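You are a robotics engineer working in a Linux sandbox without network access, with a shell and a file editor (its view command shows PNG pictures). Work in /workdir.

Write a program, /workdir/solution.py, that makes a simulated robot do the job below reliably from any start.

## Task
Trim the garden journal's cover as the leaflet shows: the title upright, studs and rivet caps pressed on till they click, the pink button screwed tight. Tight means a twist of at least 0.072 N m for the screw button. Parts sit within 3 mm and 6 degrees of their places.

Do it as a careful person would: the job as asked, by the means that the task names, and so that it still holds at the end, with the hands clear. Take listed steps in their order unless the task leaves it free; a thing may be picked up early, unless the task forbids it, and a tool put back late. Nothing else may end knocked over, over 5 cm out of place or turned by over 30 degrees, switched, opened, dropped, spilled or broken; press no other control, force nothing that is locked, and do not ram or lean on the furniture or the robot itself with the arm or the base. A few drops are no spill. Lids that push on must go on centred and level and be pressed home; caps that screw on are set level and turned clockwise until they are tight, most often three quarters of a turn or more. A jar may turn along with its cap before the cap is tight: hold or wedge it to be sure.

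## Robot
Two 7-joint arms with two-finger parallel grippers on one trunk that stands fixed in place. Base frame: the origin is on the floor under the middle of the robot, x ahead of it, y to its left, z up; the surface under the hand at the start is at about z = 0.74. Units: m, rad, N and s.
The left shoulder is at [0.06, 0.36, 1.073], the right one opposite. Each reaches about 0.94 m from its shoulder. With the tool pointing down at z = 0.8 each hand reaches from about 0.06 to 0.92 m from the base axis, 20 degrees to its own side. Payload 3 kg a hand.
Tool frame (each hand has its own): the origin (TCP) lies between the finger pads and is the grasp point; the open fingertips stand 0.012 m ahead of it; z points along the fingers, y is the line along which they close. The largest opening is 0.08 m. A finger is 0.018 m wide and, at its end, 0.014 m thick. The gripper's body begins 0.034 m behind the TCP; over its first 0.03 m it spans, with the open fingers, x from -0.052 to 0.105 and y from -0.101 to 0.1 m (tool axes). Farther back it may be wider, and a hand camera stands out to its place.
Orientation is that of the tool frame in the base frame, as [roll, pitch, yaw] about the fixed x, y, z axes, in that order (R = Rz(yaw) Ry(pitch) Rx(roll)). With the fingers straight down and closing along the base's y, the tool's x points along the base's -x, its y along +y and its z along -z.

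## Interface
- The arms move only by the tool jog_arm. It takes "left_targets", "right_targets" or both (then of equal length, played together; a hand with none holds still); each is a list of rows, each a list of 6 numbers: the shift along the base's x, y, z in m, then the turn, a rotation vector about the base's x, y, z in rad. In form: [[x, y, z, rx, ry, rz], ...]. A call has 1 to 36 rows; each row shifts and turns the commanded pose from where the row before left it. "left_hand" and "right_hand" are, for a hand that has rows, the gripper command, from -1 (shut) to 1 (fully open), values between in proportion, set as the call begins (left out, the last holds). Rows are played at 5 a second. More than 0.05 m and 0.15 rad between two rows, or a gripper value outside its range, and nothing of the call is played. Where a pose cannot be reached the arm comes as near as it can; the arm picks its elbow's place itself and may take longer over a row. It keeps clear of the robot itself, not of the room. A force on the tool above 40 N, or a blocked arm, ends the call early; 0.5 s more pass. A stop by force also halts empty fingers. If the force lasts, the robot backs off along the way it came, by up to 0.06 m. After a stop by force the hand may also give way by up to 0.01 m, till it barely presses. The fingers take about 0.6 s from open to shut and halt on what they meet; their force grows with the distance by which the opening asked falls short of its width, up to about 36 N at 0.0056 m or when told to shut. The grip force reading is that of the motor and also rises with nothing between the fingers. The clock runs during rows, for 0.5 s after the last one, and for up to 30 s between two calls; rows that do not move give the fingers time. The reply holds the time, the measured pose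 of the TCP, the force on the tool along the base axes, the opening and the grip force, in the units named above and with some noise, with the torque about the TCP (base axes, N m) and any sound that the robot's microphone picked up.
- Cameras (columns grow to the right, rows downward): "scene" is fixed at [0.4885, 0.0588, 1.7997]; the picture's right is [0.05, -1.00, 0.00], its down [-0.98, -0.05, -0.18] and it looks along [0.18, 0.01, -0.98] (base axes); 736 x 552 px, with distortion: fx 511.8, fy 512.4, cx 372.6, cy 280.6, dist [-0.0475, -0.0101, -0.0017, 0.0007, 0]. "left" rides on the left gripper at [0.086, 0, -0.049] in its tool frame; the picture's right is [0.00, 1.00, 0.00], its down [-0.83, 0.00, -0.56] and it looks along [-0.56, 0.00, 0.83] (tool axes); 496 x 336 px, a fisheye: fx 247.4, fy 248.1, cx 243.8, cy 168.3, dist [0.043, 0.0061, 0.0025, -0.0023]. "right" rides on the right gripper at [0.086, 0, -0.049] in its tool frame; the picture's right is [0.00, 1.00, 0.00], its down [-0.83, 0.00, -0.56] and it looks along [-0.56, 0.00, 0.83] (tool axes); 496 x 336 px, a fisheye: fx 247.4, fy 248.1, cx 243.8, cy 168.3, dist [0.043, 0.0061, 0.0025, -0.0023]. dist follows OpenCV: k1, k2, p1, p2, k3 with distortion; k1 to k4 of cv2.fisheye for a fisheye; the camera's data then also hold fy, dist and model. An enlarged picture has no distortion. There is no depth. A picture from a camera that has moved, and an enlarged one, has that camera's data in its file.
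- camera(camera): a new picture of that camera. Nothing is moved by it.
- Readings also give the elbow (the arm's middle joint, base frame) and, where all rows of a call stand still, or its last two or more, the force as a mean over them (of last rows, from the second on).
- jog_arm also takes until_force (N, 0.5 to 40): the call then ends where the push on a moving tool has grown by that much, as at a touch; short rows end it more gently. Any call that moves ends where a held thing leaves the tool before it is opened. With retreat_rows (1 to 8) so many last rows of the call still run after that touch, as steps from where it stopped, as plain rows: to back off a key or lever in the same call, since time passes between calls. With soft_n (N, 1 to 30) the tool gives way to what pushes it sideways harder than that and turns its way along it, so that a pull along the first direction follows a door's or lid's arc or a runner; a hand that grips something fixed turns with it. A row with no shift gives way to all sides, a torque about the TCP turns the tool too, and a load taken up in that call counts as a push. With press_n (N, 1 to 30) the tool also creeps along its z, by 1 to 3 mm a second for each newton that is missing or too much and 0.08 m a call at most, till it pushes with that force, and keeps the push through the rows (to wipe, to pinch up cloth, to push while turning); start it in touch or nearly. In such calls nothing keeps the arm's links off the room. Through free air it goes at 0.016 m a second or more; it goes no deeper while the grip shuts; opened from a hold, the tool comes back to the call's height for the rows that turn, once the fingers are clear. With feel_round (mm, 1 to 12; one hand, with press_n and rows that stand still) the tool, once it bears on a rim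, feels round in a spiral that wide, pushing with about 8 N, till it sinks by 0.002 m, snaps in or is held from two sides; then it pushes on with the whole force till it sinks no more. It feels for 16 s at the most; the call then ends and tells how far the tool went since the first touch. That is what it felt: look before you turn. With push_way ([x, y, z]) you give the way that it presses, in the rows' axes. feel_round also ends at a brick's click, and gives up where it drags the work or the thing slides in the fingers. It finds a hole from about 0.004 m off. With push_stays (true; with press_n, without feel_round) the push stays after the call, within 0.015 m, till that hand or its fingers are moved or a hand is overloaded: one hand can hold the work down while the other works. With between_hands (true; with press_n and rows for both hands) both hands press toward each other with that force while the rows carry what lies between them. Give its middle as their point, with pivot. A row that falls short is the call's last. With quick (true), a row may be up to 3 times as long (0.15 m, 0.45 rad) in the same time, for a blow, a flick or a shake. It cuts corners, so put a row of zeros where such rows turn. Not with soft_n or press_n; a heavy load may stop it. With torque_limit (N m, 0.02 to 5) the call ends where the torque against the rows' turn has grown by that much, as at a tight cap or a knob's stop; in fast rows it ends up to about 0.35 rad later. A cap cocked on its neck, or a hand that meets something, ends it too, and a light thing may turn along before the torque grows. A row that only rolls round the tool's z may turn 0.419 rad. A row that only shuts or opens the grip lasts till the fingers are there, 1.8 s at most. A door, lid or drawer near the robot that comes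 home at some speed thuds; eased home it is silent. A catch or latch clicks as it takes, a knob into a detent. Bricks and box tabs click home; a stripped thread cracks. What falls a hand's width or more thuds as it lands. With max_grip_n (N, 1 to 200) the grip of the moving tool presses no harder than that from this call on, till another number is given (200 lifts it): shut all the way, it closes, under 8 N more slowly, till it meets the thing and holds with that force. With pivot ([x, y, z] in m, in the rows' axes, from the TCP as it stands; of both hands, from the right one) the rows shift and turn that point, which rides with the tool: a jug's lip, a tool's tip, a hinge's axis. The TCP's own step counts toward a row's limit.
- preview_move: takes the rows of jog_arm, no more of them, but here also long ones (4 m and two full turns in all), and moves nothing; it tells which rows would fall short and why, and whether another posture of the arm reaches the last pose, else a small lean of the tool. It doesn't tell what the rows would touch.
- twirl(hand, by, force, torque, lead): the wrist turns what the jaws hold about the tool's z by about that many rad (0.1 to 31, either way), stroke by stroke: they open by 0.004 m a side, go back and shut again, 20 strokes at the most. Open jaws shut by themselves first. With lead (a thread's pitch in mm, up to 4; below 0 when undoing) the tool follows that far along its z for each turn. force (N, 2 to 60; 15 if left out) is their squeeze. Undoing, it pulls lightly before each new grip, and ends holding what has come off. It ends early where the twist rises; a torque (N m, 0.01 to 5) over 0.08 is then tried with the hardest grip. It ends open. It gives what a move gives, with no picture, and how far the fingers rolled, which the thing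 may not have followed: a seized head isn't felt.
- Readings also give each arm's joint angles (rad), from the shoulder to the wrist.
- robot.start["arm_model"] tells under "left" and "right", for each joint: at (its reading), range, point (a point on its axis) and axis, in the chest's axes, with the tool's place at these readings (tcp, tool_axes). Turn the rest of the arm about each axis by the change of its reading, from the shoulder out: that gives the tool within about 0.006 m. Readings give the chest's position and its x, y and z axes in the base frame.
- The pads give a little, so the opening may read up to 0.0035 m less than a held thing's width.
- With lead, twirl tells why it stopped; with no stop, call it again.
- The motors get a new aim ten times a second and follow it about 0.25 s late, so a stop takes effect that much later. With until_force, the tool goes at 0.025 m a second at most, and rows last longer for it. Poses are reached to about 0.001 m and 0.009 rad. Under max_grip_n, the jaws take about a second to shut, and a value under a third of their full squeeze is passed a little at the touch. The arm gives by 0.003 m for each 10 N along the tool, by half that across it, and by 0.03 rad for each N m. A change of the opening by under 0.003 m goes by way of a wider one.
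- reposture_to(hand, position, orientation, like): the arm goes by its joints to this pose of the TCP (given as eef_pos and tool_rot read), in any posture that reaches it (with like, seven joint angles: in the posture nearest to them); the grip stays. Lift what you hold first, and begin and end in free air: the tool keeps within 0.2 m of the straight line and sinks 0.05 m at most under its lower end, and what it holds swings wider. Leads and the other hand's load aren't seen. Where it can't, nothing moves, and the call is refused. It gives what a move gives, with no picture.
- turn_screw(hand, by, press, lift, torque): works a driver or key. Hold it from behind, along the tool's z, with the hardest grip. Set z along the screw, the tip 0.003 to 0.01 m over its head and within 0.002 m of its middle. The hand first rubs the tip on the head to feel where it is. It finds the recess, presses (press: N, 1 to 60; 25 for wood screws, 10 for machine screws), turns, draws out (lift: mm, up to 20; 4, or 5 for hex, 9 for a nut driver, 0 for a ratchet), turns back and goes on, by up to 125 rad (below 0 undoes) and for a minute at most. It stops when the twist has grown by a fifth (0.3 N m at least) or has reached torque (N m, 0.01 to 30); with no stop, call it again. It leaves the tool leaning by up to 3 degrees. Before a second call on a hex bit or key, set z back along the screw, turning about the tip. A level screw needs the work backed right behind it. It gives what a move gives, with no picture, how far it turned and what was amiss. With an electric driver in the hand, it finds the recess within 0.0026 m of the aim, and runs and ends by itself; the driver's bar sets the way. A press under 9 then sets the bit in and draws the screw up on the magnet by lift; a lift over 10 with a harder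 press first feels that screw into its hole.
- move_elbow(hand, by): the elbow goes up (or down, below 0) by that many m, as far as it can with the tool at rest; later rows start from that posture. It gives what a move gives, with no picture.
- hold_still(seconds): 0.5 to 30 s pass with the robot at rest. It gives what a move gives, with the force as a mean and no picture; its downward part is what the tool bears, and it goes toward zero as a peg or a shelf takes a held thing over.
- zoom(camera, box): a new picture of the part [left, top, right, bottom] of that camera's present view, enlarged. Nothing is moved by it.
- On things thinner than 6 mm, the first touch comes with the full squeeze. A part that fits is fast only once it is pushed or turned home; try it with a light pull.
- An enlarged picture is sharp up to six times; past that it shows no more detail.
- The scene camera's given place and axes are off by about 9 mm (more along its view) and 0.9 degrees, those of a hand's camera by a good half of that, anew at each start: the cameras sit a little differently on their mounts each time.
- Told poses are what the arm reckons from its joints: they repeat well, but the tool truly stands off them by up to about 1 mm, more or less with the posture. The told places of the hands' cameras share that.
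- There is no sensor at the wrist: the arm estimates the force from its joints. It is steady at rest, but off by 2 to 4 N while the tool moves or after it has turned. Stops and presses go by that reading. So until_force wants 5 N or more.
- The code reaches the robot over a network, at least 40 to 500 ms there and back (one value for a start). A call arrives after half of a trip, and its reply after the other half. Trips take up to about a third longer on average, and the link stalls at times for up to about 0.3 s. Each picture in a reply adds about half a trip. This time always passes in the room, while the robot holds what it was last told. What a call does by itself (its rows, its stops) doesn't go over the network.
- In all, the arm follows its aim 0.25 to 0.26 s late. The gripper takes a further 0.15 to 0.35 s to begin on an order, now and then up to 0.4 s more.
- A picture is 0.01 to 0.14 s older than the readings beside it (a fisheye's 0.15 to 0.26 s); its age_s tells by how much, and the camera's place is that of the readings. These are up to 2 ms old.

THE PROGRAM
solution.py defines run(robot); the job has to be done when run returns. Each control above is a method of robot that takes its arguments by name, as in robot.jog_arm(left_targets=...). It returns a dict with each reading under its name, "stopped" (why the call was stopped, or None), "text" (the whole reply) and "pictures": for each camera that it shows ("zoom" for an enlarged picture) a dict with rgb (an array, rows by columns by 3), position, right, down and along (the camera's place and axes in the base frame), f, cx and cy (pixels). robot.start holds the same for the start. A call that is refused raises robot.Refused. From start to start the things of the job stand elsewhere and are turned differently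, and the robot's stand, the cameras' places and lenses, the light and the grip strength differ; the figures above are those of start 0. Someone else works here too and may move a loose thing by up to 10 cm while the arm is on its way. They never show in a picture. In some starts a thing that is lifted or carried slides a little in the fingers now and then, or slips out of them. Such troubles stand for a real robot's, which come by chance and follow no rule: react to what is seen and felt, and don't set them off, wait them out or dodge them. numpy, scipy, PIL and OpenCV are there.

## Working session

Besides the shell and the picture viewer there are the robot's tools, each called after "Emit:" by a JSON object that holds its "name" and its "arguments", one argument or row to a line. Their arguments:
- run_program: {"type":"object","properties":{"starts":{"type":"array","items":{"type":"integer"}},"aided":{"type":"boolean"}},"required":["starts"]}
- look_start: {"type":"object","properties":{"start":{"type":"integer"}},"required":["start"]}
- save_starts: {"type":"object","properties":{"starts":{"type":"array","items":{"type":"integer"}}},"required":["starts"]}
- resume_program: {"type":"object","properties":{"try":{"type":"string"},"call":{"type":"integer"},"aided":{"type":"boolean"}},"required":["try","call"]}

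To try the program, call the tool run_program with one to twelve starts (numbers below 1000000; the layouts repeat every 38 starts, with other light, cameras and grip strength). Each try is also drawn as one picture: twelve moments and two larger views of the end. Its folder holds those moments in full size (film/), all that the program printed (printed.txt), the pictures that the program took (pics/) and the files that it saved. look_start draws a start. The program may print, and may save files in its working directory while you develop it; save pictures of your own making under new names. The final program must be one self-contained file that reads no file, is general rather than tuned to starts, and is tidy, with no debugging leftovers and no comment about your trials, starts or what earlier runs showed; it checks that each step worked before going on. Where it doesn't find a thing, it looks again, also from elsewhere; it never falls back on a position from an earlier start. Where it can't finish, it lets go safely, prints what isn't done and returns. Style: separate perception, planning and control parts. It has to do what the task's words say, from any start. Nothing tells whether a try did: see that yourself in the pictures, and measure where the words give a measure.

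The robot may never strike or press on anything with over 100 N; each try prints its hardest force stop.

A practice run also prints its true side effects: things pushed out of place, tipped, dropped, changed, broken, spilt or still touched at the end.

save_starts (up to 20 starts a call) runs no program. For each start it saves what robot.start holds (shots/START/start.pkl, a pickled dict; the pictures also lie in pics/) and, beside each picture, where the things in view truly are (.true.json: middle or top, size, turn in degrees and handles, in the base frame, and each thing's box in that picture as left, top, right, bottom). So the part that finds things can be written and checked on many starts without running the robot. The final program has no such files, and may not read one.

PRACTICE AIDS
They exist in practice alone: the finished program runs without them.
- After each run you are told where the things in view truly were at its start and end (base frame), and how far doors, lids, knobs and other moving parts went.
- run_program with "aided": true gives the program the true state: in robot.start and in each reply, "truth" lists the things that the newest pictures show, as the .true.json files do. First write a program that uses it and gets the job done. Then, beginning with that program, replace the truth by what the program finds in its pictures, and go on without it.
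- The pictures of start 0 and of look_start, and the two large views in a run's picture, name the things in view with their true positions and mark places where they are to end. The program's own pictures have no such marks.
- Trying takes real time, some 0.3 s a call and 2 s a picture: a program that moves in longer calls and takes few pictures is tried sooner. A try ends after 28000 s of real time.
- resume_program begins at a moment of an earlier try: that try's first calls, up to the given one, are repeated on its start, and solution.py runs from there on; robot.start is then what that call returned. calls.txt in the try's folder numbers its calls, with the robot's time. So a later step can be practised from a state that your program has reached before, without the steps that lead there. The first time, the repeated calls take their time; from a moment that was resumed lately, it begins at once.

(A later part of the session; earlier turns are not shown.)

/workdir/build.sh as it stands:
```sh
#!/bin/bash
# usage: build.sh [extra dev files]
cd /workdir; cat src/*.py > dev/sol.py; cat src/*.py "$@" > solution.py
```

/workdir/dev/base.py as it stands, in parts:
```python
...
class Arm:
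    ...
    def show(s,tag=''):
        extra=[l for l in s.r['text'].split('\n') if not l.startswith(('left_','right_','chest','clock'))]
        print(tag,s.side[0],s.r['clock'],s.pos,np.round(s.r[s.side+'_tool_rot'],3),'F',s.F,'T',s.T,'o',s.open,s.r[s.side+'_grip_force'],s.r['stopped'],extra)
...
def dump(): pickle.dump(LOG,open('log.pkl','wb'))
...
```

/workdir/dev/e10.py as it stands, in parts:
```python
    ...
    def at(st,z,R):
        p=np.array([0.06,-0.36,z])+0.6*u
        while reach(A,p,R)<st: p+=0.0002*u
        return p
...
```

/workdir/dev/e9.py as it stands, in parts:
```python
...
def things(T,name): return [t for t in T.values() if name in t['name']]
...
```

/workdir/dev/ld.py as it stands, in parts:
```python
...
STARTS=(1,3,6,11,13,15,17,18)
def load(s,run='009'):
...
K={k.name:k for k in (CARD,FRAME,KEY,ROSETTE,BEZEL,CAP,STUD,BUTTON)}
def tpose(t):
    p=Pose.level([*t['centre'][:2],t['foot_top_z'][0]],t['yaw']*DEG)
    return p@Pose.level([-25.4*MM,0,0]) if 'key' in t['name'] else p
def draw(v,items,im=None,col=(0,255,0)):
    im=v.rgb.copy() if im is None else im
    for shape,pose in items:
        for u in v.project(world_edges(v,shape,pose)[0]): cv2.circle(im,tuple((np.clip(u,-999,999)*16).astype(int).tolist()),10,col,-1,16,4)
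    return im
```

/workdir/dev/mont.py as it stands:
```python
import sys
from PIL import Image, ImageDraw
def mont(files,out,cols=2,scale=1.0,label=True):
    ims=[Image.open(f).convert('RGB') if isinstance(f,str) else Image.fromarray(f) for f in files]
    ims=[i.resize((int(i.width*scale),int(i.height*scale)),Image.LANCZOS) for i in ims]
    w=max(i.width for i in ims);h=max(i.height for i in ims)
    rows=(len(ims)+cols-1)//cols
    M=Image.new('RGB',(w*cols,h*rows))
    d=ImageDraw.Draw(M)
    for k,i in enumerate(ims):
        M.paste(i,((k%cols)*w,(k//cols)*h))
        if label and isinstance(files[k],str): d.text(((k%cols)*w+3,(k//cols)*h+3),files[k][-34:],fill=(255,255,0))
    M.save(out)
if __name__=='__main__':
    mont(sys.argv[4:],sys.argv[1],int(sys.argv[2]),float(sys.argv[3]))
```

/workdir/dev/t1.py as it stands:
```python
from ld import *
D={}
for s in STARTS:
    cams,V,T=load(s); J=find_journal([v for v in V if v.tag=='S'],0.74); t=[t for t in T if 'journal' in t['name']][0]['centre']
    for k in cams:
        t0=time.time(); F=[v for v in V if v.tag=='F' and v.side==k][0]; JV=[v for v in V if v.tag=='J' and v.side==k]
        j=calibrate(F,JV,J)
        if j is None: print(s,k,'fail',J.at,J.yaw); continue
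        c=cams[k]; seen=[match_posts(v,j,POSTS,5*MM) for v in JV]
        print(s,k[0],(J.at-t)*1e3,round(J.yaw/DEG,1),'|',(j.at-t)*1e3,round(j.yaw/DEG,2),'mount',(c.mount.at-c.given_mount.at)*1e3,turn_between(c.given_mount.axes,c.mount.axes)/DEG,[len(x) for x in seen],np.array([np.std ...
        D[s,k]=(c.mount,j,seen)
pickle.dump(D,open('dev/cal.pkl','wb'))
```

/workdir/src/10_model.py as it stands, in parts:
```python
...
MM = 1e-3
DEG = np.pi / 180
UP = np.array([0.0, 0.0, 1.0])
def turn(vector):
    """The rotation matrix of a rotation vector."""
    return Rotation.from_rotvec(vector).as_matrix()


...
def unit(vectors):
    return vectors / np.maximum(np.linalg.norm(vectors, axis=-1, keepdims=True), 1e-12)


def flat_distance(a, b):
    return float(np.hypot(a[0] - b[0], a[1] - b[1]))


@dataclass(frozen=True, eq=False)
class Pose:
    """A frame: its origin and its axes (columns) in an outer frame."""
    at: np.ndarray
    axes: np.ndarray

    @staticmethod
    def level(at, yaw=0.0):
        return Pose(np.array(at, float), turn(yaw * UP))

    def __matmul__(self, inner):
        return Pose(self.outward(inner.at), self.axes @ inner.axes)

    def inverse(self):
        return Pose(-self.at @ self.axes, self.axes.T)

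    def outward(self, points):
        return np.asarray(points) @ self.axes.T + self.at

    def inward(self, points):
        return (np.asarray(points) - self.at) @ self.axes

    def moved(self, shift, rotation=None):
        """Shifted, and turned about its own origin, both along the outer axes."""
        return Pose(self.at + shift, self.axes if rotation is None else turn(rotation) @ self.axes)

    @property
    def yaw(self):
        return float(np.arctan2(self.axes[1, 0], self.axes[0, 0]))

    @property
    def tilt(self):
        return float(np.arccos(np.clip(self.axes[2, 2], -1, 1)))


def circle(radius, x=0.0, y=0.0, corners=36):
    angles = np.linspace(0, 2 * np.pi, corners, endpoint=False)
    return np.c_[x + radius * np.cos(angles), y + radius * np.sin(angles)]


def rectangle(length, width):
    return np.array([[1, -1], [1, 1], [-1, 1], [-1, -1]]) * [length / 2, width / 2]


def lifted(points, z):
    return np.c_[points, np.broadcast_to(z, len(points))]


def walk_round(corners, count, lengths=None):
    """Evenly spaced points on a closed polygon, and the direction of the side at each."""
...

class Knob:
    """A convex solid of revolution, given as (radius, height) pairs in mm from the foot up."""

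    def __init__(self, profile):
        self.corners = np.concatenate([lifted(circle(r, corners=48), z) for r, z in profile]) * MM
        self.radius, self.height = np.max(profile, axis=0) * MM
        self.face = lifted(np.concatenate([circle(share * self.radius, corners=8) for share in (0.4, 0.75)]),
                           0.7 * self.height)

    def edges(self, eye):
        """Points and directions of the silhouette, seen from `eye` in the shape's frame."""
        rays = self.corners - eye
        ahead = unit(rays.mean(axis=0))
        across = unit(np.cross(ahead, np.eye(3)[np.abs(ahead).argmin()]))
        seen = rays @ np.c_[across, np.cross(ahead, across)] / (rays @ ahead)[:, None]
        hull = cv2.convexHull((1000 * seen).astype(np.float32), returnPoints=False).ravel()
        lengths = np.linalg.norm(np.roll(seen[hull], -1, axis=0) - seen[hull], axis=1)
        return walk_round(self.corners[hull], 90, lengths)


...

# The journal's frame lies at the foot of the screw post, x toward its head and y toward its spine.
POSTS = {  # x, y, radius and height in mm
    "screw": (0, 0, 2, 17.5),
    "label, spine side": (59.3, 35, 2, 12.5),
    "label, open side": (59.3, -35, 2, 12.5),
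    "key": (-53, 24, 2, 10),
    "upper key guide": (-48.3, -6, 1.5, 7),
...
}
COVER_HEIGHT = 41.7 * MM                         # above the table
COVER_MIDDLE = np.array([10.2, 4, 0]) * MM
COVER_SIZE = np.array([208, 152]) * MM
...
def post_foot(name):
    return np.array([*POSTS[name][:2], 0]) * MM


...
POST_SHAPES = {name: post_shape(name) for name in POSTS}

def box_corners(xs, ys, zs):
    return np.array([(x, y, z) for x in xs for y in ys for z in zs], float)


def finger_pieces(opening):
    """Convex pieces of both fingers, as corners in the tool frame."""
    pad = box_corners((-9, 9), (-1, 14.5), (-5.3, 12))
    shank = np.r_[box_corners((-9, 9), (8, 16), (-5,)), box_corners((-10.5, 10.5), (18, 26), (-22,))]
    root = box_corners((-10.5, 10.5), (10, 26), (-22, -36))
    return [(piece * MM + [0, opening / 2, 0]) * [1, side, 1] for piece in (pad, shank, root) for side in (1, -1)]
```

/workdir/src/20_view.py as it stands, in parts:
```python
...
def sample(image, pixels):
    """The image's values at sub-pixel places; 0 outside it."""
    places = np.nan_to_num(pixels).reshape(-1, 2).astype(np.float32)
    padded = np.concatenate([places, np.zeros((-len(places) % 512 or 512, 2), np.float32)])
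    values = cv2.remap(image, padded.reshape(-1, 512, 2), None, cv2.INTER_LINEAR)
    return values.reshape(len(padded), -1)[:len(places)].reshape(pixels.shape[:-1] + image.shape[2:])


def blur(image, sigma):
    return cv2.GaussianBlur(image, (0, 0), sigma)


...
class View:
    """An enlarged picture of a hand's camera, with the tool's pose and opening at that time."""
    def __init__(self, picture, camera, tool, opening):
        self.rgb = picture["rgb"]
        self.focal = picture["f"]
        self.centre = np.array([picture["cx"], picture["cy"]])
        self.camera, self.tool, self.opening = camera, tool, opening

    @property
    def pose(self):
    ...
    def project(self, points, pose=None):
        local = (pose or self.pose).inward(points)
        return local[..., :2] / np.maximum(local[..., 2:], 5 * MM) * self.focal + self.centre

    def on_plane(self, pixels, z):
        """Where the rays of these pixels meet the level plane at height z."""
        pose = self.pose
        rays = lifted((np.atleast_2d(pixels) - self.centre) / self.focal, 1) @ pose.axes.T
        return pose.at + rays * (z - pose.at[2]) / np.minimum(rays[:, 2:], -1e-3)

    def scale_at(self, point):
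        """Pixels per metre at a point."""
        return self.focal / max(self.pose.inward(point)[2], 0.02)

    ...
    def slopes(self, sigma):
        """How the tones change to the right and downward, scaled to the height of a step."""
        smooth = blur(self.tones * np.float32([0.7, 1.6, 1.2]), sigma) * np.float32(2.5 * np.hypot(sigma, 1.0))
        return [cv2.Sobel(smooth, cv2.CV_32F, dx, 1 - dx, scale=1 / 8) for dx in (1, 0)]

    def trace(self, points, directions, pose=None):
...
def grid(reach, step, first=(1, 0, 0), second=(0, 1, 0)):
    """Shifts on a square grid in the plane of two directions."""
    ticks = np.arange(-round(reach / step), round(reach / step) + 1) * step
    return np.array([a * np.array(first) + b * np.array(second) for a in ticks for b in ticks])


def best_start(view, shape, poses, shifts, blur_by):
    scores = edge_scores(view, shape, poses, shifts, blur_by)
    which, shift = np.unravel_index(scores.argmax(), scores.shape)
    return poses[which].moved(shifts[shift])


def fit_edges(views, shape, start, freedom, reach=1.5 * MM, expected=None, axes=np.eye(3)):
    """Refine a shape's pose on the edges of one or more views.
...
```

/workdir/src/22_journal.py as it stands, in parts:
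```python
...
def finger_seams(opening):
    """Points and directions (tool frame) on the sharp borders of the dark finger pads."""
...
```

```bash
cd /workdir && python3 - <<'E'
p='src/10_model.py'; s=open(p).read()
head=s[:s.index('class Knob:')]
head+='''def box_corners(xs, ys, zs):
    return np.array([(x, y, z) for x in xs for y in ys for z in zs], float)


class Knob:
    """A convex solid of revolution, given as (radius, height) pairs in mm from the foot up."""

    def __init__(self, profile):
        self.corners = np.concatenate([lifted(circle(r, corners=48), z) for r, z in profile]) * MM
        self.radius, self.height = np.max(profile, axis=0) * MM
        self.loops = [circle(self.radius)]
        self.face_height = self.height / 2

    def edges(self, eye):
        """Points and directions of the silhouette, seen from `eye` in the shape's frame."""
        rays = self.corners - eye
        ahead = unit(rays.mean(axis=0))
        across = unit(np.cross(ahead, np.eye(3)[np.abs(ahead).argmin()]))
        seen = rays @ np.c_[across, np.cross(ahead, across)] / (rays @ ahead)[:, None]
        hull = cv2.convexHull((1000 * seen).astype(np.float32), returnPoints=False).ravel()
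        lengths = np.linalg.norm(np.roll(seen[hull], -1, axis=0) - seen[hull], axis=1)
        return walk_round(self.corners[hull], 90, lengths)


class Plate:
    """A flat part, given in mm by its outline, its cut-outs (all anticlockwise) and its thickness."""

    def __init__(self, outline, cutouts, thickness):
        self.loops = [np.array(outline) * MM] + [loop[::-1] * MM for loop in cutouts]
        counts = [np.clip(cv2.arcLength(loop.astype(np.float32), True) / (1.8 * MM), 8, 150) for loop in self.loops]
        samples = [walk_round(loop, int(count)) for loop, count in zip(self.loops, counts)]
        self.rim = np.concatenate([points for points, _ in samples])
        self.directions = lifted(np.concatenate([ways for _, ways in samples]), 0)
        self.outer = np.arange(len(self.rim)) < len(samples[0][0])
        self.height = self.face_height = thickness * MM
        self.radius = float(np.linalg.norm(self.rim, axis=1).max())
        self.corners = np.concatenate([lifted(self.loops[0], z) for z in (0, self.height)])

    def edges(self, eye):
        """The edges of the face that is turned to `eye`, and those of the other face that show."""
        near, far = (self.height, 0.0) if eye[2] > self.height / 2 else (0.0, self.height)
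        outwards = self.directions[:, [1, 0]] * [1, -1]
        shows = self.outer & (np.sum(outwards * (eye[:2] - self.rim), axis=1) > 0.15 * np.linalg.norm(eye))
        return (np.concatenate([lifted(self.rim, near), lifted(self.rim[shows], far)]),
                np.concatenate([self.directions, self.directions[shows]]))


def key_outline():
    bow = [(10.4 * np.cos(a), 10.4 * np.sin(a)) for a in np.linspace(14 * DEG, 346 * DEG, 32)]
    side = [(46, 2.3), (46, 9), (50, 9), (50, 2.3), (53, 2.3), (53, 9), (57, 9), (57, 2.3), (61.8, 2.3)]
    return bow + [(x, -y) for x, y in side] + side[::-1]


def rosette_outline():
    angles = np.linspace(0, 2 * np.pi, 96, endpoint=False)
    return circle(23.5 + 3.5 * np.abs(np.cos(6 * angles)), corners=96)


@dataclass(frozen=True, eq=False)
class Kind:
    """A kind of thing. Its frame lies in its underside, where it is gripped, with x along its length."""
    name: str
    shape: object
    width: float              # between the fingers
    colour: tuple             # as View.colour gives it
    symmetry: float = 0.0     # the turn that leaves it the same; 0 for any turn
    holes: tuple = (0.0,)     # the places of its holes along x

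    @property
    def is_knob(self):
        return isinstance(self.shape, Knob)

    @property
    def middle(self):
        return UP * self.shape.height / 2


HOLE = 2.6
LABEL_HOLES = [circle(HOLE, x) for x in (-35, 35)]
LACE_HOLES = [circle(1.75, *at) for at in circle(21.2, corners=12)]
WOOD = (-0.05, 0.36, 0.66)
PAPER = (0.4, 0.18, 0.27)
CARD = Kind("title card", Plate(rectangle(84.2, 28.1), LABEL_HOLES, 2.8),
            28 * MM, (0.45, 0.21, 0.39), 360 * DEG, (-35 * MM, 35 * MM))
FRAME = Kind("label frame", Plate(rectangle(88, 31.8), LABEL_HOLES + [rectangle(54, 19.8)], 3.7),
             32 * MM, (-0.25, 0.41, 1.08), 180 * DEG, (-35 * MM, 35 * MM))
KEY = Kind("key charm", Plate(key_outline(), [circle(HOLE)], 5), 21 * MM, (0.25, 0.19, 0.31), 360 * DEG)
ROSETTE = Kind("lace rosette", Plate(rosette_outline(), [circle(HOLE)] + LACE_HOLES, 4),
               54 * MM, (0.4, 0.25, 0.5), 30 * DEG)
BEZEL = Kind("copper bezel", Plate(circle(16.6), [circle(HOLE)], 5.9), 34 * MM, (-0.4, 0.7, 0.95))
CAP = Kind("rivet cap", Knob([(6, 0), (6, 7.8), (5.2, 9.3), (3.3, 10.5), (0, 11)]), 12 * MM, (-1.35, 0.23, 0.31))
STUD = Kind("corner stud", Knob([(10.1, 0), (10.1, 8), (8.8, 10.1), (5.6, 11.4), (0, 12)]),
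            20.5 * MM, (-0.3, 0.38, 1.06))
BUTTON = Kind("screw button", Knob([(10.9, 0), (11.9, 1), (11.9, 10.4), (10.4, 13), (6.5, 15.1), (0, 16)]),
              24 * MM, (0.2, 0.58, 0.33))
BOARD = Kind("peg board", Plate(rectangle(205, 160), [], 8), 160 * MM, WOOD, 180 * DEG)
REST = Kind("charm rest", Plate(rectangle(90, 36), [], 8), 36 * MM, WOOD, 180 * DEG)
HOLDERS = (BOARD, REST)
PLATES = (CARD, FRAME, KEY, ROSETTE, BEZEL)
KNOBS = (CAP, STUD, BUTTON)
PEG_SHOULDER = 17 * MM                           # the holders carry their plates this high
PEG_TOP = 22 * MM

'''
tail=s[s.index("# The journal's frame lies"):]
tail=tail.replace('COVER_HEIGHT = 41.7 * MM                         #','COVER_HEIGHT = 42 * MM                           #')
tail=tail.replace('''def box_corners(xs, ys, zs):
    return np.array([(x, y, z) for x in xs for y in ys for z in zs], float)
''','''@dataclass(frozen=True, eq=False)
class Place:
    """Where a part belongs on the cover."""
    kind: Kind
    posts: tuple
    seat: float = 0.0         # the height of the part's underside above the cover

    @property
    def name(self):
        return f"{self.kind.name} ({' and '.join(self.posts)})"

    @property
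    def pose(self):
        """In the journal's frame: the title reads upright and the key points away from the spine."""
        return Pose.level(np.mean([post_foot(name) for name in self.posts], axis=0) + self.seat * UP, -90 * DEG)

    @property
    def rise(self):
        """How far the post stands above the seat."""
        return POST_SHAPES[self.posts[0]].height - self.seat


LABEL_POSTS = ("label, spine side", "label, open side")
CORNER_POSTS = ("head, spine side", "head, open side", "foot, spine side", "foot, open side")
STAGES = (  # in the leaflet's order; within a stage the order is free
    [Place(CARD, LABEL_POSTS)],
    [Place(FRAME, LABEL_POSTS, 3 * MM)],
    [Place(KEY, ("key",))],
    [Place(CAP, (name,), 7 * MM) for name in LABEL_POSTS] + [Place(CAP, ("key",), 5 * MM)],
    [Place(ROSETTE, ("screw",))],
    [Place(BEZEL, ("screw",), 4 * MM)],
    [Place(BUTTON, ("screw",), 10 * MM)],
    [Place(STUD, (name,)) for name in CORNER_POSTS],
)
''')
open(p,'w').write(head+tail)
E
cat > src/24_scene.py <<'E'


# ---------------------------------------------------------------- what is known of the table

WORK_AREA = np.array([[0.28, -0.62], [1.02, 0.66]])
LEAFLET_WIDTH = 0.42
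LEAFLET_LEAN = 27 * DEG


@dataclass(eq=False)
class Thing:
    """A loose part or a holder."""
    kind: Kind
    pose: Pose
    score: float = 1.0

    @property
    def middle(self):
        return self.pose.outward(self.kind.middle)

    @property
    def corners(self):
        return self.pose.outward(self.kind.shape.corners)

    def spans(self, point):
        """Whether a point lies over or under the thing."""
        hull = cv2.convexHull((self.corners[:, :2] / MM).astype(np.float32))
        return cv2.pointPolygonTest(hull, tuple(point[:2] / MM), False) >= 0


class Relief:
    """The height of whatever stands on the table, on a grid."""
    CELL = 2 * MM
    CORNER = np.array([0.1, -0.85])
    SIZE = np.array([560, 850])

    def __init__(self, table):
        self.heights = np.full(self.SIZE[::-1], table, np.float32)

    def add(self, corners):
        """Raise the relief under a solid to that solid's top."""
        hull = cv2.convexHull(np.round(16 * (corners[:, :2] - self.CORNER) / self.CELL).astype(np.int32))
        solid = cv2.fillConvexPoly(np.zeros_like(self.heights), hull, float(corners[:, 2].max()), shift=4)
        np.maximum(self.heights, solid, out=self.heights)

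    @cached_property
    def near(self):
        """With a margin for the fingers."""
        return cv2.dilate(self.heights, cv2.getStructuringElement(cv2.MORPH_ELLIPSE, (3, 3)))

    @cached_property
    def wide(self):
        """With a margin for the rest of the hand."""
        return cv2.dilate(self.heights, cv2.getStructuringElement(cv2.MORPH_ELLIPSE, (9, 9))) + 3 * MM

    def under(self, points, heights=None):
        cells = np.clip(np.round((points[..., :2] - self.CORNER) / self.CELL), 0, self.SIZE - 1).astype(int)
        return (self.heights if heights is None else heights)[cells[..., 1], cells[..., 0]]

    def hides(self, point, eyes):
        """Whether the lines of sight from a point to one or more eyes are blocked."""
        rays = point + np.linspace(0.02, 0.8, 80)[:, None] * (eyes - point)[..., None, :]
        return np.any(self.under(rays) > rays[..., 2] + 2 * MM, axis=-1)


@dataclass
class Scene:
    journal: Pose
    leaflet: list = field(default_factory=list)     # as solids
    things: list = field(default_factory=list)
    fitted: list = field(default_factory=list)      # the places that hold their parts

    @property
    def table(self):
        return self.journal.at[2] - COVER_HEIGHT

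    @property
    def bare_posts(self):
        taken = {name for place in self.fitted for name in place.posts}
        return [name for name in POSTS if name not in taken and not ("key" in taken and "key" in name)]

    def all_of(self, *kinds):
        return [thing for thing in self.things if thing.kind in kinds]

    def forget(self, thing):
        self.things = [other for other in self.things if other is not thing]

    def note(self, thing):
        """Add a thing in place of any earlier sighting of it."""
        self.things = [other for other in self.things if other.kind is not thing.kind
                       or not (thing.kind in HOLDERS or flat_distance(other.middle, thing.middle) < 0.8 * thing.kind.width)]
        self.things.append(thing)

    def relief(self, without=()):
        """The relief without some things. A holder that carries one of them counts without its pegs."""
        relief = Relief(self.table)
        book_and_cradle = [(COVER_SIZE / MM + 1, 0), ((229, 173), -14), ((278, 26), -32)]
        for size, top in book_and_cradle:
            relief.add(self.journal.outward(lifted(rectangle(*size), top) * MM + COVER_MIDDLE))
        for name, shape in POST_SHAPES.items():
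            relief.add(self.journal.outward(shape.corners + post_foot(name)))
        for place in self.fitted:
            relief.add((self.journal @ place.pose).outward(place.kind.shape.corners))
        for solid in self.leaflet:
            relief.add(solid)
        for thing in self.things:
            if thing not in without:
                pegged = thing.kind in HOLDERS and not any(thing.spans(part.middle) for part in without)
                relief.add(lifted(thing.corners[:, :2], self.table + PEG_TOP) if pegged else thing.corners)
        return relief


# ---------------------------------------------------------------- finding things

def likeness(view, colour, spread=(0.6, 0.11, 0.2)):
    """For each pixel, from 0 to 1, how like the given colour it is."""
    off = (view.colour - np.float32(colour)) / np.float32(spread)
    return np.exp(-0.5 * np.einsum("ijk,ijk->ij", off, off)) * view.clear


def bare_table(view):
    return likeness(view, (0, 0, 0), (1.5, 0.09, 0.12))


def level_grid(low, high, z, cell):
    """Points of a level plane, in rows along x."""
    xs, ys = np.meshgrid(*(np.arange(a, max(b, a + cell), cell) for a, b in zip(low, high)))
    return np.dstack([xs, ys, np.full(xs.shape, z)])


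def find_leaflet(views, table):
    """The standing leaflet, as a flight of steps that covers its slope."""
    cell = 4 * MM
    places = level_grid((0.72, -0.5), (1.1, 0.7), table, cell)
    paper = np.any([sample(likeness(view, PAPER, (0.5, 0.06, 0.08)), view.project(places)) > 0.5 for view in views], 0)
    bare = np.any([sample(bare_table(view), view.project(places)) > 0.6 for view in views], 0)
    labels, count = ndimage.label(ndimage.binary_closing(ndimage.binary_opening(paper & ~bare, iterations=4),
                                                         iterations=6))
    if not count:
        return []
    sheet = places[labels == 1 + np.bincount(labels.ravel())[1:].argmax()][:, :2]
    if np.ptp(sheet[:, 1]) < LEAFLET_WIDTH / 3:
        return []
    yaws = np.arange(-25, 25, 0.5) * DEG
    depths = sheet @ np.array([np.cos(yaws), np.sin(yaws)])
    frame = Pose.level(table * UP, yaws[np.sum(depths < depths.min(axis=0) + 3 * cell, axis=0).argmax()])
    local = frame.inward(places[paper & ~bare])
    front = frame.inward(lifted(sheet, 0))[:, 0].min() - cell
    foot = local[np.abs(local[:, 0] - front - 25 * MM) < 20 * MM, 1]
    low, high = np.percentile(foot, [0.5, 99.5])
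    ends = (min(low, high - LEAFLET_WIDTH) - cell, max(high, low + LEAFLET_WIDTH) + cell)
    return [frame.outward(box_corners((front + (top - 10 * MM) * np.tan(LEAFLET_LEAN), front + 0.2), ends, (top,)))
            for top in np.arange(10, 271, 10) * MM]


def stencil(shape, yaw, cell):
    """A filter that takes the mean over a shape's face, less the mean over a band round it."""
    half, fine = int(shape.radius / cell) + 4, 4
    image = np.zeros((fine * (2 * half + 1),) * 2, np.float32)
    loops = [loop @ turn(yaw * UP)[:2, :2].T / cell + half + 0.5 for loop in shape.loops]
    cv2.fillPoly(image, [np.round(fine * loop - 0.5).astype(np.int32) for loop in loops], 1)
    inside = cv2.resize(image, None, fx=1 / fine, fy=1 / fine, interpolation=cv2.INTER_AREA)
    band = cv2.dilate(inside, cv2.getStructuringElement(cv2.MORPH_ELLIPSE, (7, 7))) - cv2.dilate(inside, None)
    return inside / inside.sum() - band / band.sum()


def spot(view, kind, level, area=WORK_AREA, plausible=lambda point: True):
    """The things of a kind that a view shows within an area, with their undersides about at `level`."""
    shape = kind.shape
    cell = max(1.5 * MM, kind.width / 20)
    border = view.on_plane(np.array([[0, 0], [0, 1], [1, 0], [1, 1]]) * view.rgb.shape[1::-1], level)[:, :2]
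    low, high = np.maximum(border.min(axis=0), area[0]), np.minimum(border.max(axis=0), area[1])
    if np.any(high <= low):
        return []
    margin = shape.radius + 4 * cell
    places = level_grid(low - margin, high + margin, level + shape.face_height, cell)
    chart = sample(blur(likeness(view, kind.colour), 0.4 * cell * view.scale_at(places.mean(axis=(0, 1)))),
                   view.project(places))
    turns = max(1, round(kind.symmetry * shape.radius / (3 * cell)))
    yaws = np.arange(turns) * kind.symmetry / turns
    contrasts = np.array([cv2.filter2D(chart, -1, stencil(shape, yaw, cell), borderType=cv2.BORDER_CONSTANT)
                          for yaw in yaws])
    contrast = contrasts.max(axis=0) * np.all((places[..., :2] >= low) & (places[..., :2] <= high), axis=-1)
    peaks = np.argwhere((contrast == ndimage.maximum_filter(contrast, int(kind.width / cell))) & (contrast > 0.15))
    peaks = [peak for peak in map(tuple, peaks) if plausible(places[peak])]
    found = []
    for peak in sorted(peaks, key=lambda peak: -contrast[peak])[:6 if kind.is_knob else 3]:
        yaw = yaws[contrasts[(slice(None), *peak)].argmax()]
        guesses = [Pose.level([*places[peak][:2], level], yaw + share * kind.symmetry / turns)
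                   for share in (np.linspace(-1, 1, 9) if kind.symmetry else [0])]
        start = best_start(view, shape, guesses, grid(2 * cell, cell / 2), cell / 3)
        fit = fit_edges([view], shape, start, [cell, cell, 0, 0, 0, min(kind.symmetry, 3 * DEG)], cell)
        found.append((Thing(kind, fit.pose, contrast[peak] * fit.support), contrast[peak], fit))
    return found
E
python3 - <<'E'
p='/workdir/src/20_view.py'; s=open(p).read()
s=s.replace('''        smooth = blur(self.tones * np.float32([0.7, 1.6, 1.2]), sigma) * np.float32(2.5 * np.hypot(sigma, 1.0))
        return [cv2.Sobel(smooth, cv2.CV_32F, dx, 1 - dx, scale=1 / 8) for dx in (1, 0)]
''','''        sigma = round(sigma, 1)
        if sigma not in self._slopes:
            smooth = blur(self.tones * np.float32([0.7, 1.6, 1.2]), sigma) * np.float32(2.5 * np.hypot(sigma, 1.0))
            self._slopes = {sigma: [cv2.Sobel(smooth, cv2.CV_32F, dx, 1 - dx, scale=1 / 8) for dx in (1, 0)]}
        return self._slopes[sigma]
''').replace('''        self.camera, self.tool, self.opening = camera, tool, opening
''','''        self.camera, self.tool, self.opening = camera, tool, opening
        self._slopes = {}
''')
open(p,'w').write(s)
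E
cat > dev/t4.py <<'E'
from ld import *
D=pickle.load(open('dev/cal.pkl','rb')); R={}; K.update({k.name:k for k in HOLDERS})
for s in STARTS:
    cams,V,T=load(s); t0=time.time()
    for k in cams: cams[k].mount=D[s,k][0]
    sc=Scene(D[s,'left'][1]); W=[v for v in V if v.tag in 'SJ']
    sc.leaflet=find_leaflet(W,sc.table); t=[t for t in T if t['name']=='leaflet']
    print(s,sc.leaflet[0][:2,:2].ravel()*1e3, tpose(t[0]).outward([[.21,-.0965,0],[-.21,-.0965,0]])[:,:2].ravel()*1e3 if t else '',round(time.time()-t0,1),end=' ')
    rel=sc.relief()
    for kind in K.values():
        tr=[tpose(t) for t in T if t['name']==kind.name]
        area=WORK_AREA if kind not in PLATES else np.array([tr[0].at[:2]-.12,tr[0].at[:2]+.12])
        t0=time.time()
        for v in W:
            for th,c,f in spot(v,kind,sc.table+(PEG_SHOULDER if kind in PLATES else 0),area,lambda p:not rel.hides(p,v.pose.at)):
                d,i=min((flat_distance(p.at,th.pose.at),i) for i,p in enumerate(tr))
                R.setdefault(kind.name,[]).append((s,i,d*1e3,c,f.support,f.in_view))
        print(round(time.time()-t0,1),end=' ')
    print()
pickle.dump(R,open('dev/spot.pkl','wb'))
for n,r in R.items():
    r=np.array(r); g=r[r[:,2]<3]; b=r[r[:,2]>=3]; b=b[b[:,5]>.5]
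    best=np.array([max(g[(g[:,0]==s)&(g[:,1]==i)],key=lambda x:x[3]*x[4]) for s,i in {tuple(x[:2]) for x in g}])
    print(n,len(best),'best min',best[:,3:].min(0),'true p10/50',*np.percentile(g[:,2:],[10,50],axis=0),'\n   false',*b[np.argsort(-b[:,3]*b[:,4])][:4,[0,2,3,4,5]])
E
./build.sh; python3 dev/t4.py
```

```text
1 [ 927.62 -341.99  903.28  354.95] [919.89 -72.24 905.23 347.5 ] 0.3 2.3 1.1 4.4 0.4 0.2 1.0 0.9 0.8 0.7 5.3 
3 [ 935.39 -484.6   920.7   357.15] [929.18 -69.65 921.85 350.28] 0.3 2.6 1.5 4.7 0.9 0.3 1.7 1.1 0.8 0.7 4.3 
6 [1003.55 -474.56  920.56  474.05] [959.17  45.39 922.56 463.79] 0.3 2.2 1.3 4.4 0.7 0.2 1.0 1.1 0.6 0.7 5.0 
11 [ 907.88 -471.37  855.    132.97] [ 893.17 -288.61  856.56  129.79] 0.3 1.7 1.4 4.7 0.6 0.3 1.1 1.0 0.6 0.6 5.1 
13 [882.11   3.46 870.7  439.1 ] [885.89   6.76 871.23 426.5 ] 0.4 1.8 1.0 4.4 0.3 0.2 1.2 1.1 0.6 0.6 4.6 
15 [ 944.4  -144.69  925.64  571.48] [ 946.89 -138.24  932.23  281.5 ] 0.3 2.5 1.4 4.6 0.6 0.2 1.3 1.1 0.8 0.9 5.1 
17 [ 926.08 -466.25  932.18  232.19] [ 930.5 -193.   930.5  227. ] 0.3 2.5 1.2 5.0 0.5 0.2 0.9 0.9 0.7 0.8 4.1 
18 [867.14 -31.09 882.37 405.13] [868.23 -26.5  882.89 393.24] 0.3 1.8 1.1 5.8 0.5 0.2 1.1 1.0 0.7 0.5 4.6 
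title card 8 best min [0.59 0.98 0.81] true p10/50 [0.3  0.58 0.64 0.84] [0.56 0.73 0.96 1.  ] 
   false [17.    3.53  0.61  0.96  0.84] [6.   3.11 0.78 0.69 1.  ] [6.   3.63 0.66 0.67 1.  ] [6.   3.39 0.68 0.58 0.99]
label frame 8 best min [0.64 0.76 1.  ] true p10/50 [0.3  0.23 0.76 0.55] [0.97 0.63 0.9  1.  ] 
   false [11.    4.97  0.22  0.77  1.  ] [1.   5.79 0.15 0.76 0.94] [15.   71.29  0.2   0.34  0.54] [ 3.   72.52  0.19  0.33  1.  ]
key charm 8 best min [0.57 0.79 1.  ] true p10/50 [0.57 0.35 0.57 0.56] [1.41 0.59 0.75 1.  ] 
   false [13.   53.47  0.59  0.56  1.  ] [ 6.   54.75  0.53  0.58  1.  ] [ 1.   54.43  0.59  0.52  1.  ] [ 3.   54.98  0.46  0.63  1.  ]
lace rosette 8 best min [0.42 0.89 1.  ] true p10/50 [0.32 0.43 0.89 1.  ] [0.7  0.51 0.96 1.  ] 
   false [18.   11.43  0.5   0.44  0.75] [ 6.   15.89  0.55  0.2   0.72] [ 15.  114.9   0.5   0.2   1. ] [  3.   113.66   0.38   0.24   1.  ]
copper bezel 8 best min [0.66 0.74 1.  ] true p10/50 [0.25 0.52 0.79 0.85] [0.86 0.72 0.93 1.  ] 
   false [6.   3.58 0.68 0.89 1.  ] [11.    4.58  0.76  0.65  0.84] [6.   5.5  0.31 0.48 0.64] [11.    7.37  0.19  0.42  1.  ]
rivet cap 24 best min [0.42 0.97 0.66] true p10/50 [0.58 0.38 0.69 1.  ] [1.3  0.55 1.   1.  ] 
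   false [13.    3.44  0.57  1.    1.  ] [ 15.   282.53   0.56   0.61   0.71] [ 17.   317.18   0.54   0.62   0.79] [ 15.   273.11   0.5    0.65   0.73]
corner stud 32 best min [0.48 0.89 0.71] true p10/50 [0.49 0.47 0.79 0.7 ] [1.27 0.56 1.   1.  ] 
   false [18.    3.08  0.53  0.99  1.  ] [17.    3.66  0.5   0.69  1.  ] [ 18.   445.04   0.42   0.73   1.  ] [ 11.   333.41   0.44   0.71   1.  ]
screw button 8 best min [0.49 0.96 1.  ] true p10/50 [0.4  0.38 0.58 0.58] [1.11 0.69 1.   1.  ] 
   false [17.    3.13  0.68  1.    1.  ] [17.    4.28  0.61  1.    1.  ] [6.   7.46 0.58 0.24 0.64] [13.    7.13  0.23  0.33  0.57]
peg board 8 best min [0.66 0.95 0.88] true p10/50 [0.55 0.43 0.8  0.63] [1.15 0.66 0.98 0.89] 
   false [ 3.   21.99  0.36  0.5   0.6 ] [ 6.   23.68  0.26  0.48  0.86] [15.   62.01  0.18  0.7   0.67] [ 3.   38.1   0.28  0.41  0.72]
charm rest 8 best min [0.53 0.72 1.  ] true p10/50 [0.5  0.54 0.63 0.97] [1.44 0.61 0.72 1.  ] 
   false [ 3.   13.57  0.56  0.85  0.85] [ 13.   504.74   0.59   0.79   0.75] [  1.   409.73   0.61   0.68   1.  ] [ 18.   407.18   0.61   0.67   1.  ]
```

```bash
cd /workdir && cat > dev/t5.py <<'E'
from ld import *
D=pickle.load(open('dev/cal.pkl','rb')); ims=[]
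for s in (11,15,17,18):
    cams,V,T=load(s)
    for k in cams: cams[k].mount=D[s,k][0]
    sc=Scene(D[s,'left'][1]); W=[v for v in V if v.tag in 'SJ']
    sc.leaflet=find_leaflet(W,sc.table); rel=sc.relief()
    for v in W:
        it=[]
        for kind in (CAP,STUD):
            tr=[tpose(t) for t in T if t['name']==kind.name]
            for th,c,f in spot(v,kind,sc.table,WORK_AREA,lambda p:not rel.hides(p,v.pose.at)):
                if min(flat_distance(p.at,th.pose.at) for p in tr)>.02 and c*f.support>.27 and f.in_view>.5: it.append((kind.shape,th.pose))
        if it:
            im=draw(v,it); im[cv2.Canny((v.clear*255).astype(np.uint8),1,2)>0]=(255,0,0); ims.append(im)
print(len(ims))
mont(ims[:8],'v/m.png',4,.9)
E
python3 dev/t5.py
```

```text
6
```

View /workdir/v/m.png

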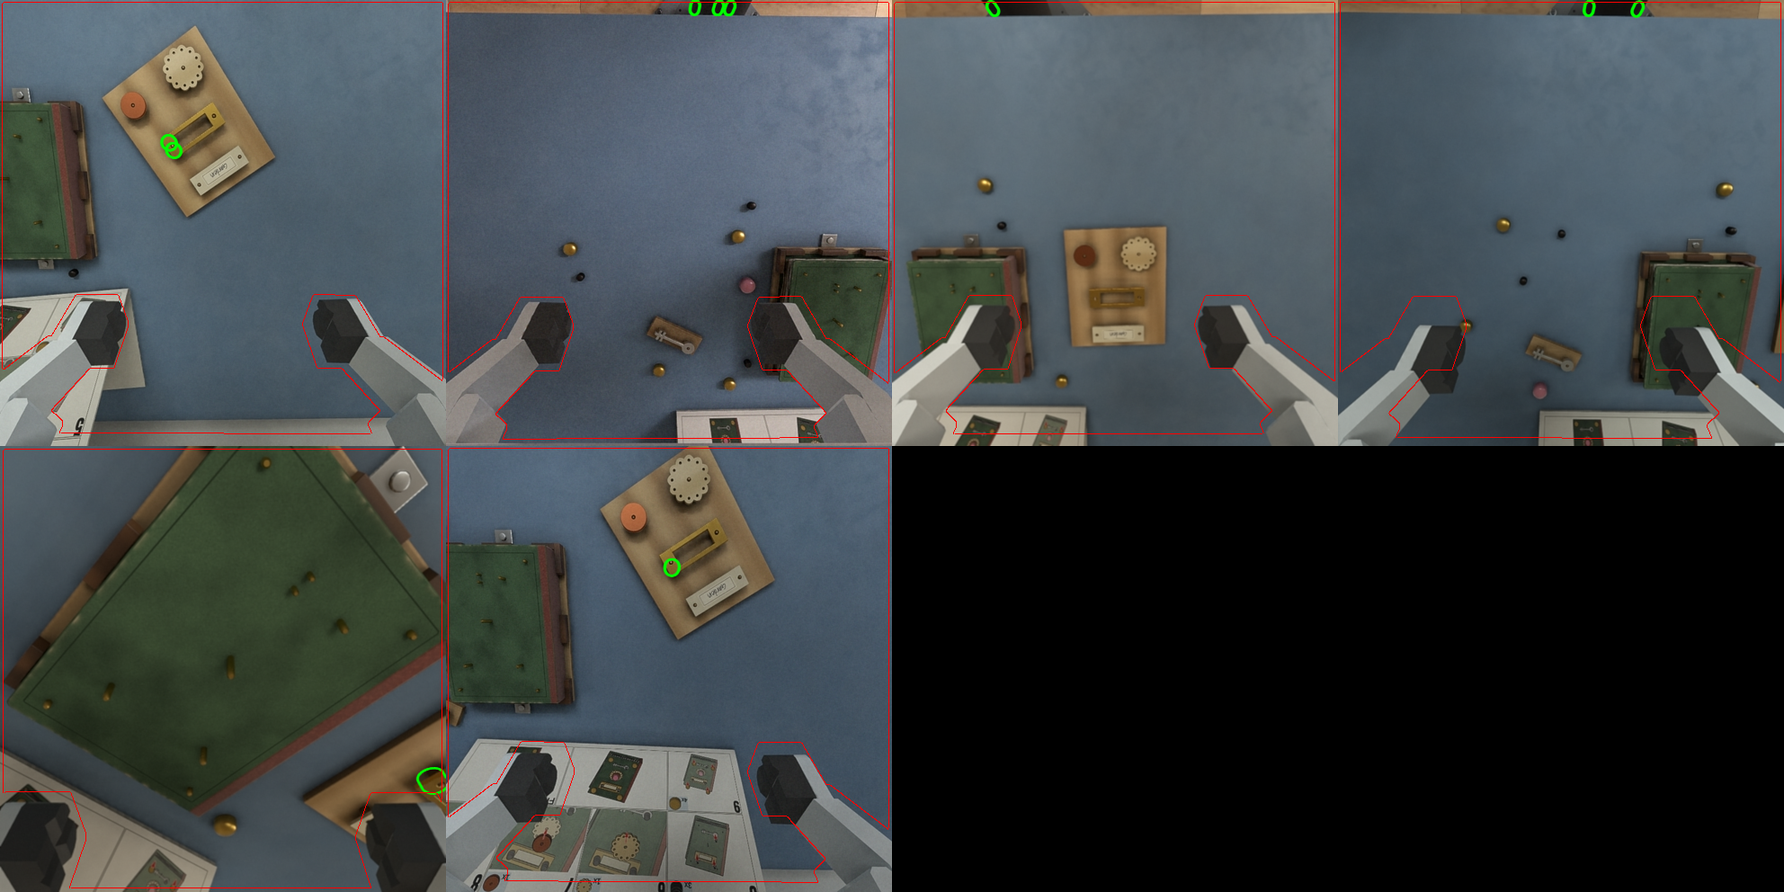

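```bash
cd /workdir && python3 dev/t1.py | cut -c1-200 | tail -10; python3 - <<'E'
import sys; sys.path.insert(0,'dev')
from ld import *
D=pickle.load(open('dev/cal.pkl','rb')); ims=[]
cams,V,T=load(17)
for k in cams: cams[k].mount=D[17,k][0]
for v in [v for v in V if v.side=='right'][:8]:
    im=v.rgb.copy(); im[cv2.Canny((v.clear*255).astype(np.uint8),1,2)>0]=(255,0,0); ims.append(im); print(v.tag,v.l['box'],v.focal,v.centre,v.opening)
    for u in v.project(finger_seams(v.opening)[0],v.camera.mount): cv2.circle(im,tuple(u.astype(int).tolist()),1,(0,255,0),-1)
mont(ims,'v/m.png',4,.8)
E
```

```text
11 l [-21.83  -7.58   8.  ] 0.1 | [-10.28  -3.65   8.43] 0.14 mount [-0.84 -2.45 -0.95] [-0.64  0.34  0.  ] [10, 9, 10, 10, 10] [0.19 0.22 0.31 0.36 0.48] 1.4
11 r [-21.83  -7.58   8.  ] 0.1 | [-10.43  -4.37   9.17] -0.01 mount [  6.12  -4.97 -15.5 ] [ 0.35 -0.03 -0.06] [10, 10, 10, 10, 10] [0.15 0.23 0.38 0.26 0.43] 1.4
13 l [-14.01  -5.12   8.  ] 0.8 | [-9.93 -3.34  8.48] 0.11 mount [-4.39  1.63  2.68] [-0.01 -0.39  0.58] [10, 9, 10, 10, 10] [0.25 0.21 0.24 0.28 0.29] 1.1
13 r [-14.01  -5.12   8.  ] 0.8 | [-10.9   -3.57   8.04] 0.09 mount [-0.85 -3.4  -0.35] [-0.18  0.24 -0.4 ] [10, 10, 10, 10, 10] [0.24 0.3  0.27 0.27 0.43] 1.3
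15 l [-5.22 -0.38  8.  ] -0.3 | [-9.32 -3.49  8.75] 0.1 mount [-0.95 -5.71  8.61] [ 0.42  0.12 -0.03] [10, 10, 10, 10, 10] [0.28 0.49 0.36 0.39 0.49] 1.5
15 r [-5.22 -0.38  8.  ] -0.3 | [-9.87 -4.19  8.79] -0.09 mount [ 3.41 -1.25 -3.1 ] [-0.04 -0.09 -0.5 ] [10, 10, 10, 10, 10] [0.19 0.23 0.24 0.32 0.43] 1.4
17 l [0.93 1.19 8.  ] -0.3 | [-9.52 -3.48  9.62] 0.15 mount [ 1.73  1.09 -0.97] [ 0.2   0.39 -0.02] [10, 10, 10, 10, 10] [0.23 0.51 0.24 0.25 0.23] 1.3
17 r [0.93 1.19 8.  ] -0.3 | [-10.17  -3.61   8.2 ] -0.09 mount [ 4.06 -4.45  6.52] [ 0.18  0.31 -0.48] [10, 10, 10, 10, 10] [0.31 0.29 0.35 0.49 0.57] 1.3
18 l [-12.07  -6.85   8.  ] -0.4 | [-9.27 -2.63  8.27] 0.12 mount [-4.03  1.5   5.17] [ 0.19 -0.05 -0.27] [10, 9, 10, 10, 10] [0.27 0.28 0.24 0.26 0.39] 1.1
18 r [-12.07  -6.85   8.  ] -0.4 | [-9.63 -4.57  8.57] -0.18 mount [-6.91  1.33  3.87] [ 0.23 -0.65  0.26] [9, 9, 10, 10, 10] [0.31 0.23 0.42 0.31 0.36] 1.1
S [80, 0, 416, 336] 264.3 [239.3 248.4] 0.08
S [80, 0, 416, 336] 264.3 [239.3 248.4] 0.08
F [np.float64(158.92492441616974), np.float64(166.0), np.float64(328.92492441616974), np.float64(336.0)] 600.3 [250.3   6.4] 0.0296
J [np.float64(119.05108398189975), np.float64(43.15208743209112), np.float64(369.05108398189975), np.float64(293.1520874320911)] 417.5 [247.3 248.4] 0.0798
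J [np.float64(118.2366502368979), np.float64(41.851852279904165), np.float64(368.2366502368979), np.float64(291.85185227990416)] 416.3 [249.6 253.1] 0.0798
J [np.float64(118.73752469544493), np.float64(42.02227966819831), np.float64(368.7375246954449), np.float64(292.0222796681983)] 417.0 [249.6 250.8] 0.0798
J [np.float64(120.4477116312485), np.float64(42.17007926763577), np.float64(370.44771163124847), np.float64(292.17007926763574)] 416.8 [245.  250.8] 0.0798
J [np.float64(118.19174168922564), np.float64(41.98880201267778), np.float64(368.19174168922564), np.float64(291.98880201267775)] 416.3 [249.6 253.1] 0.0798
```

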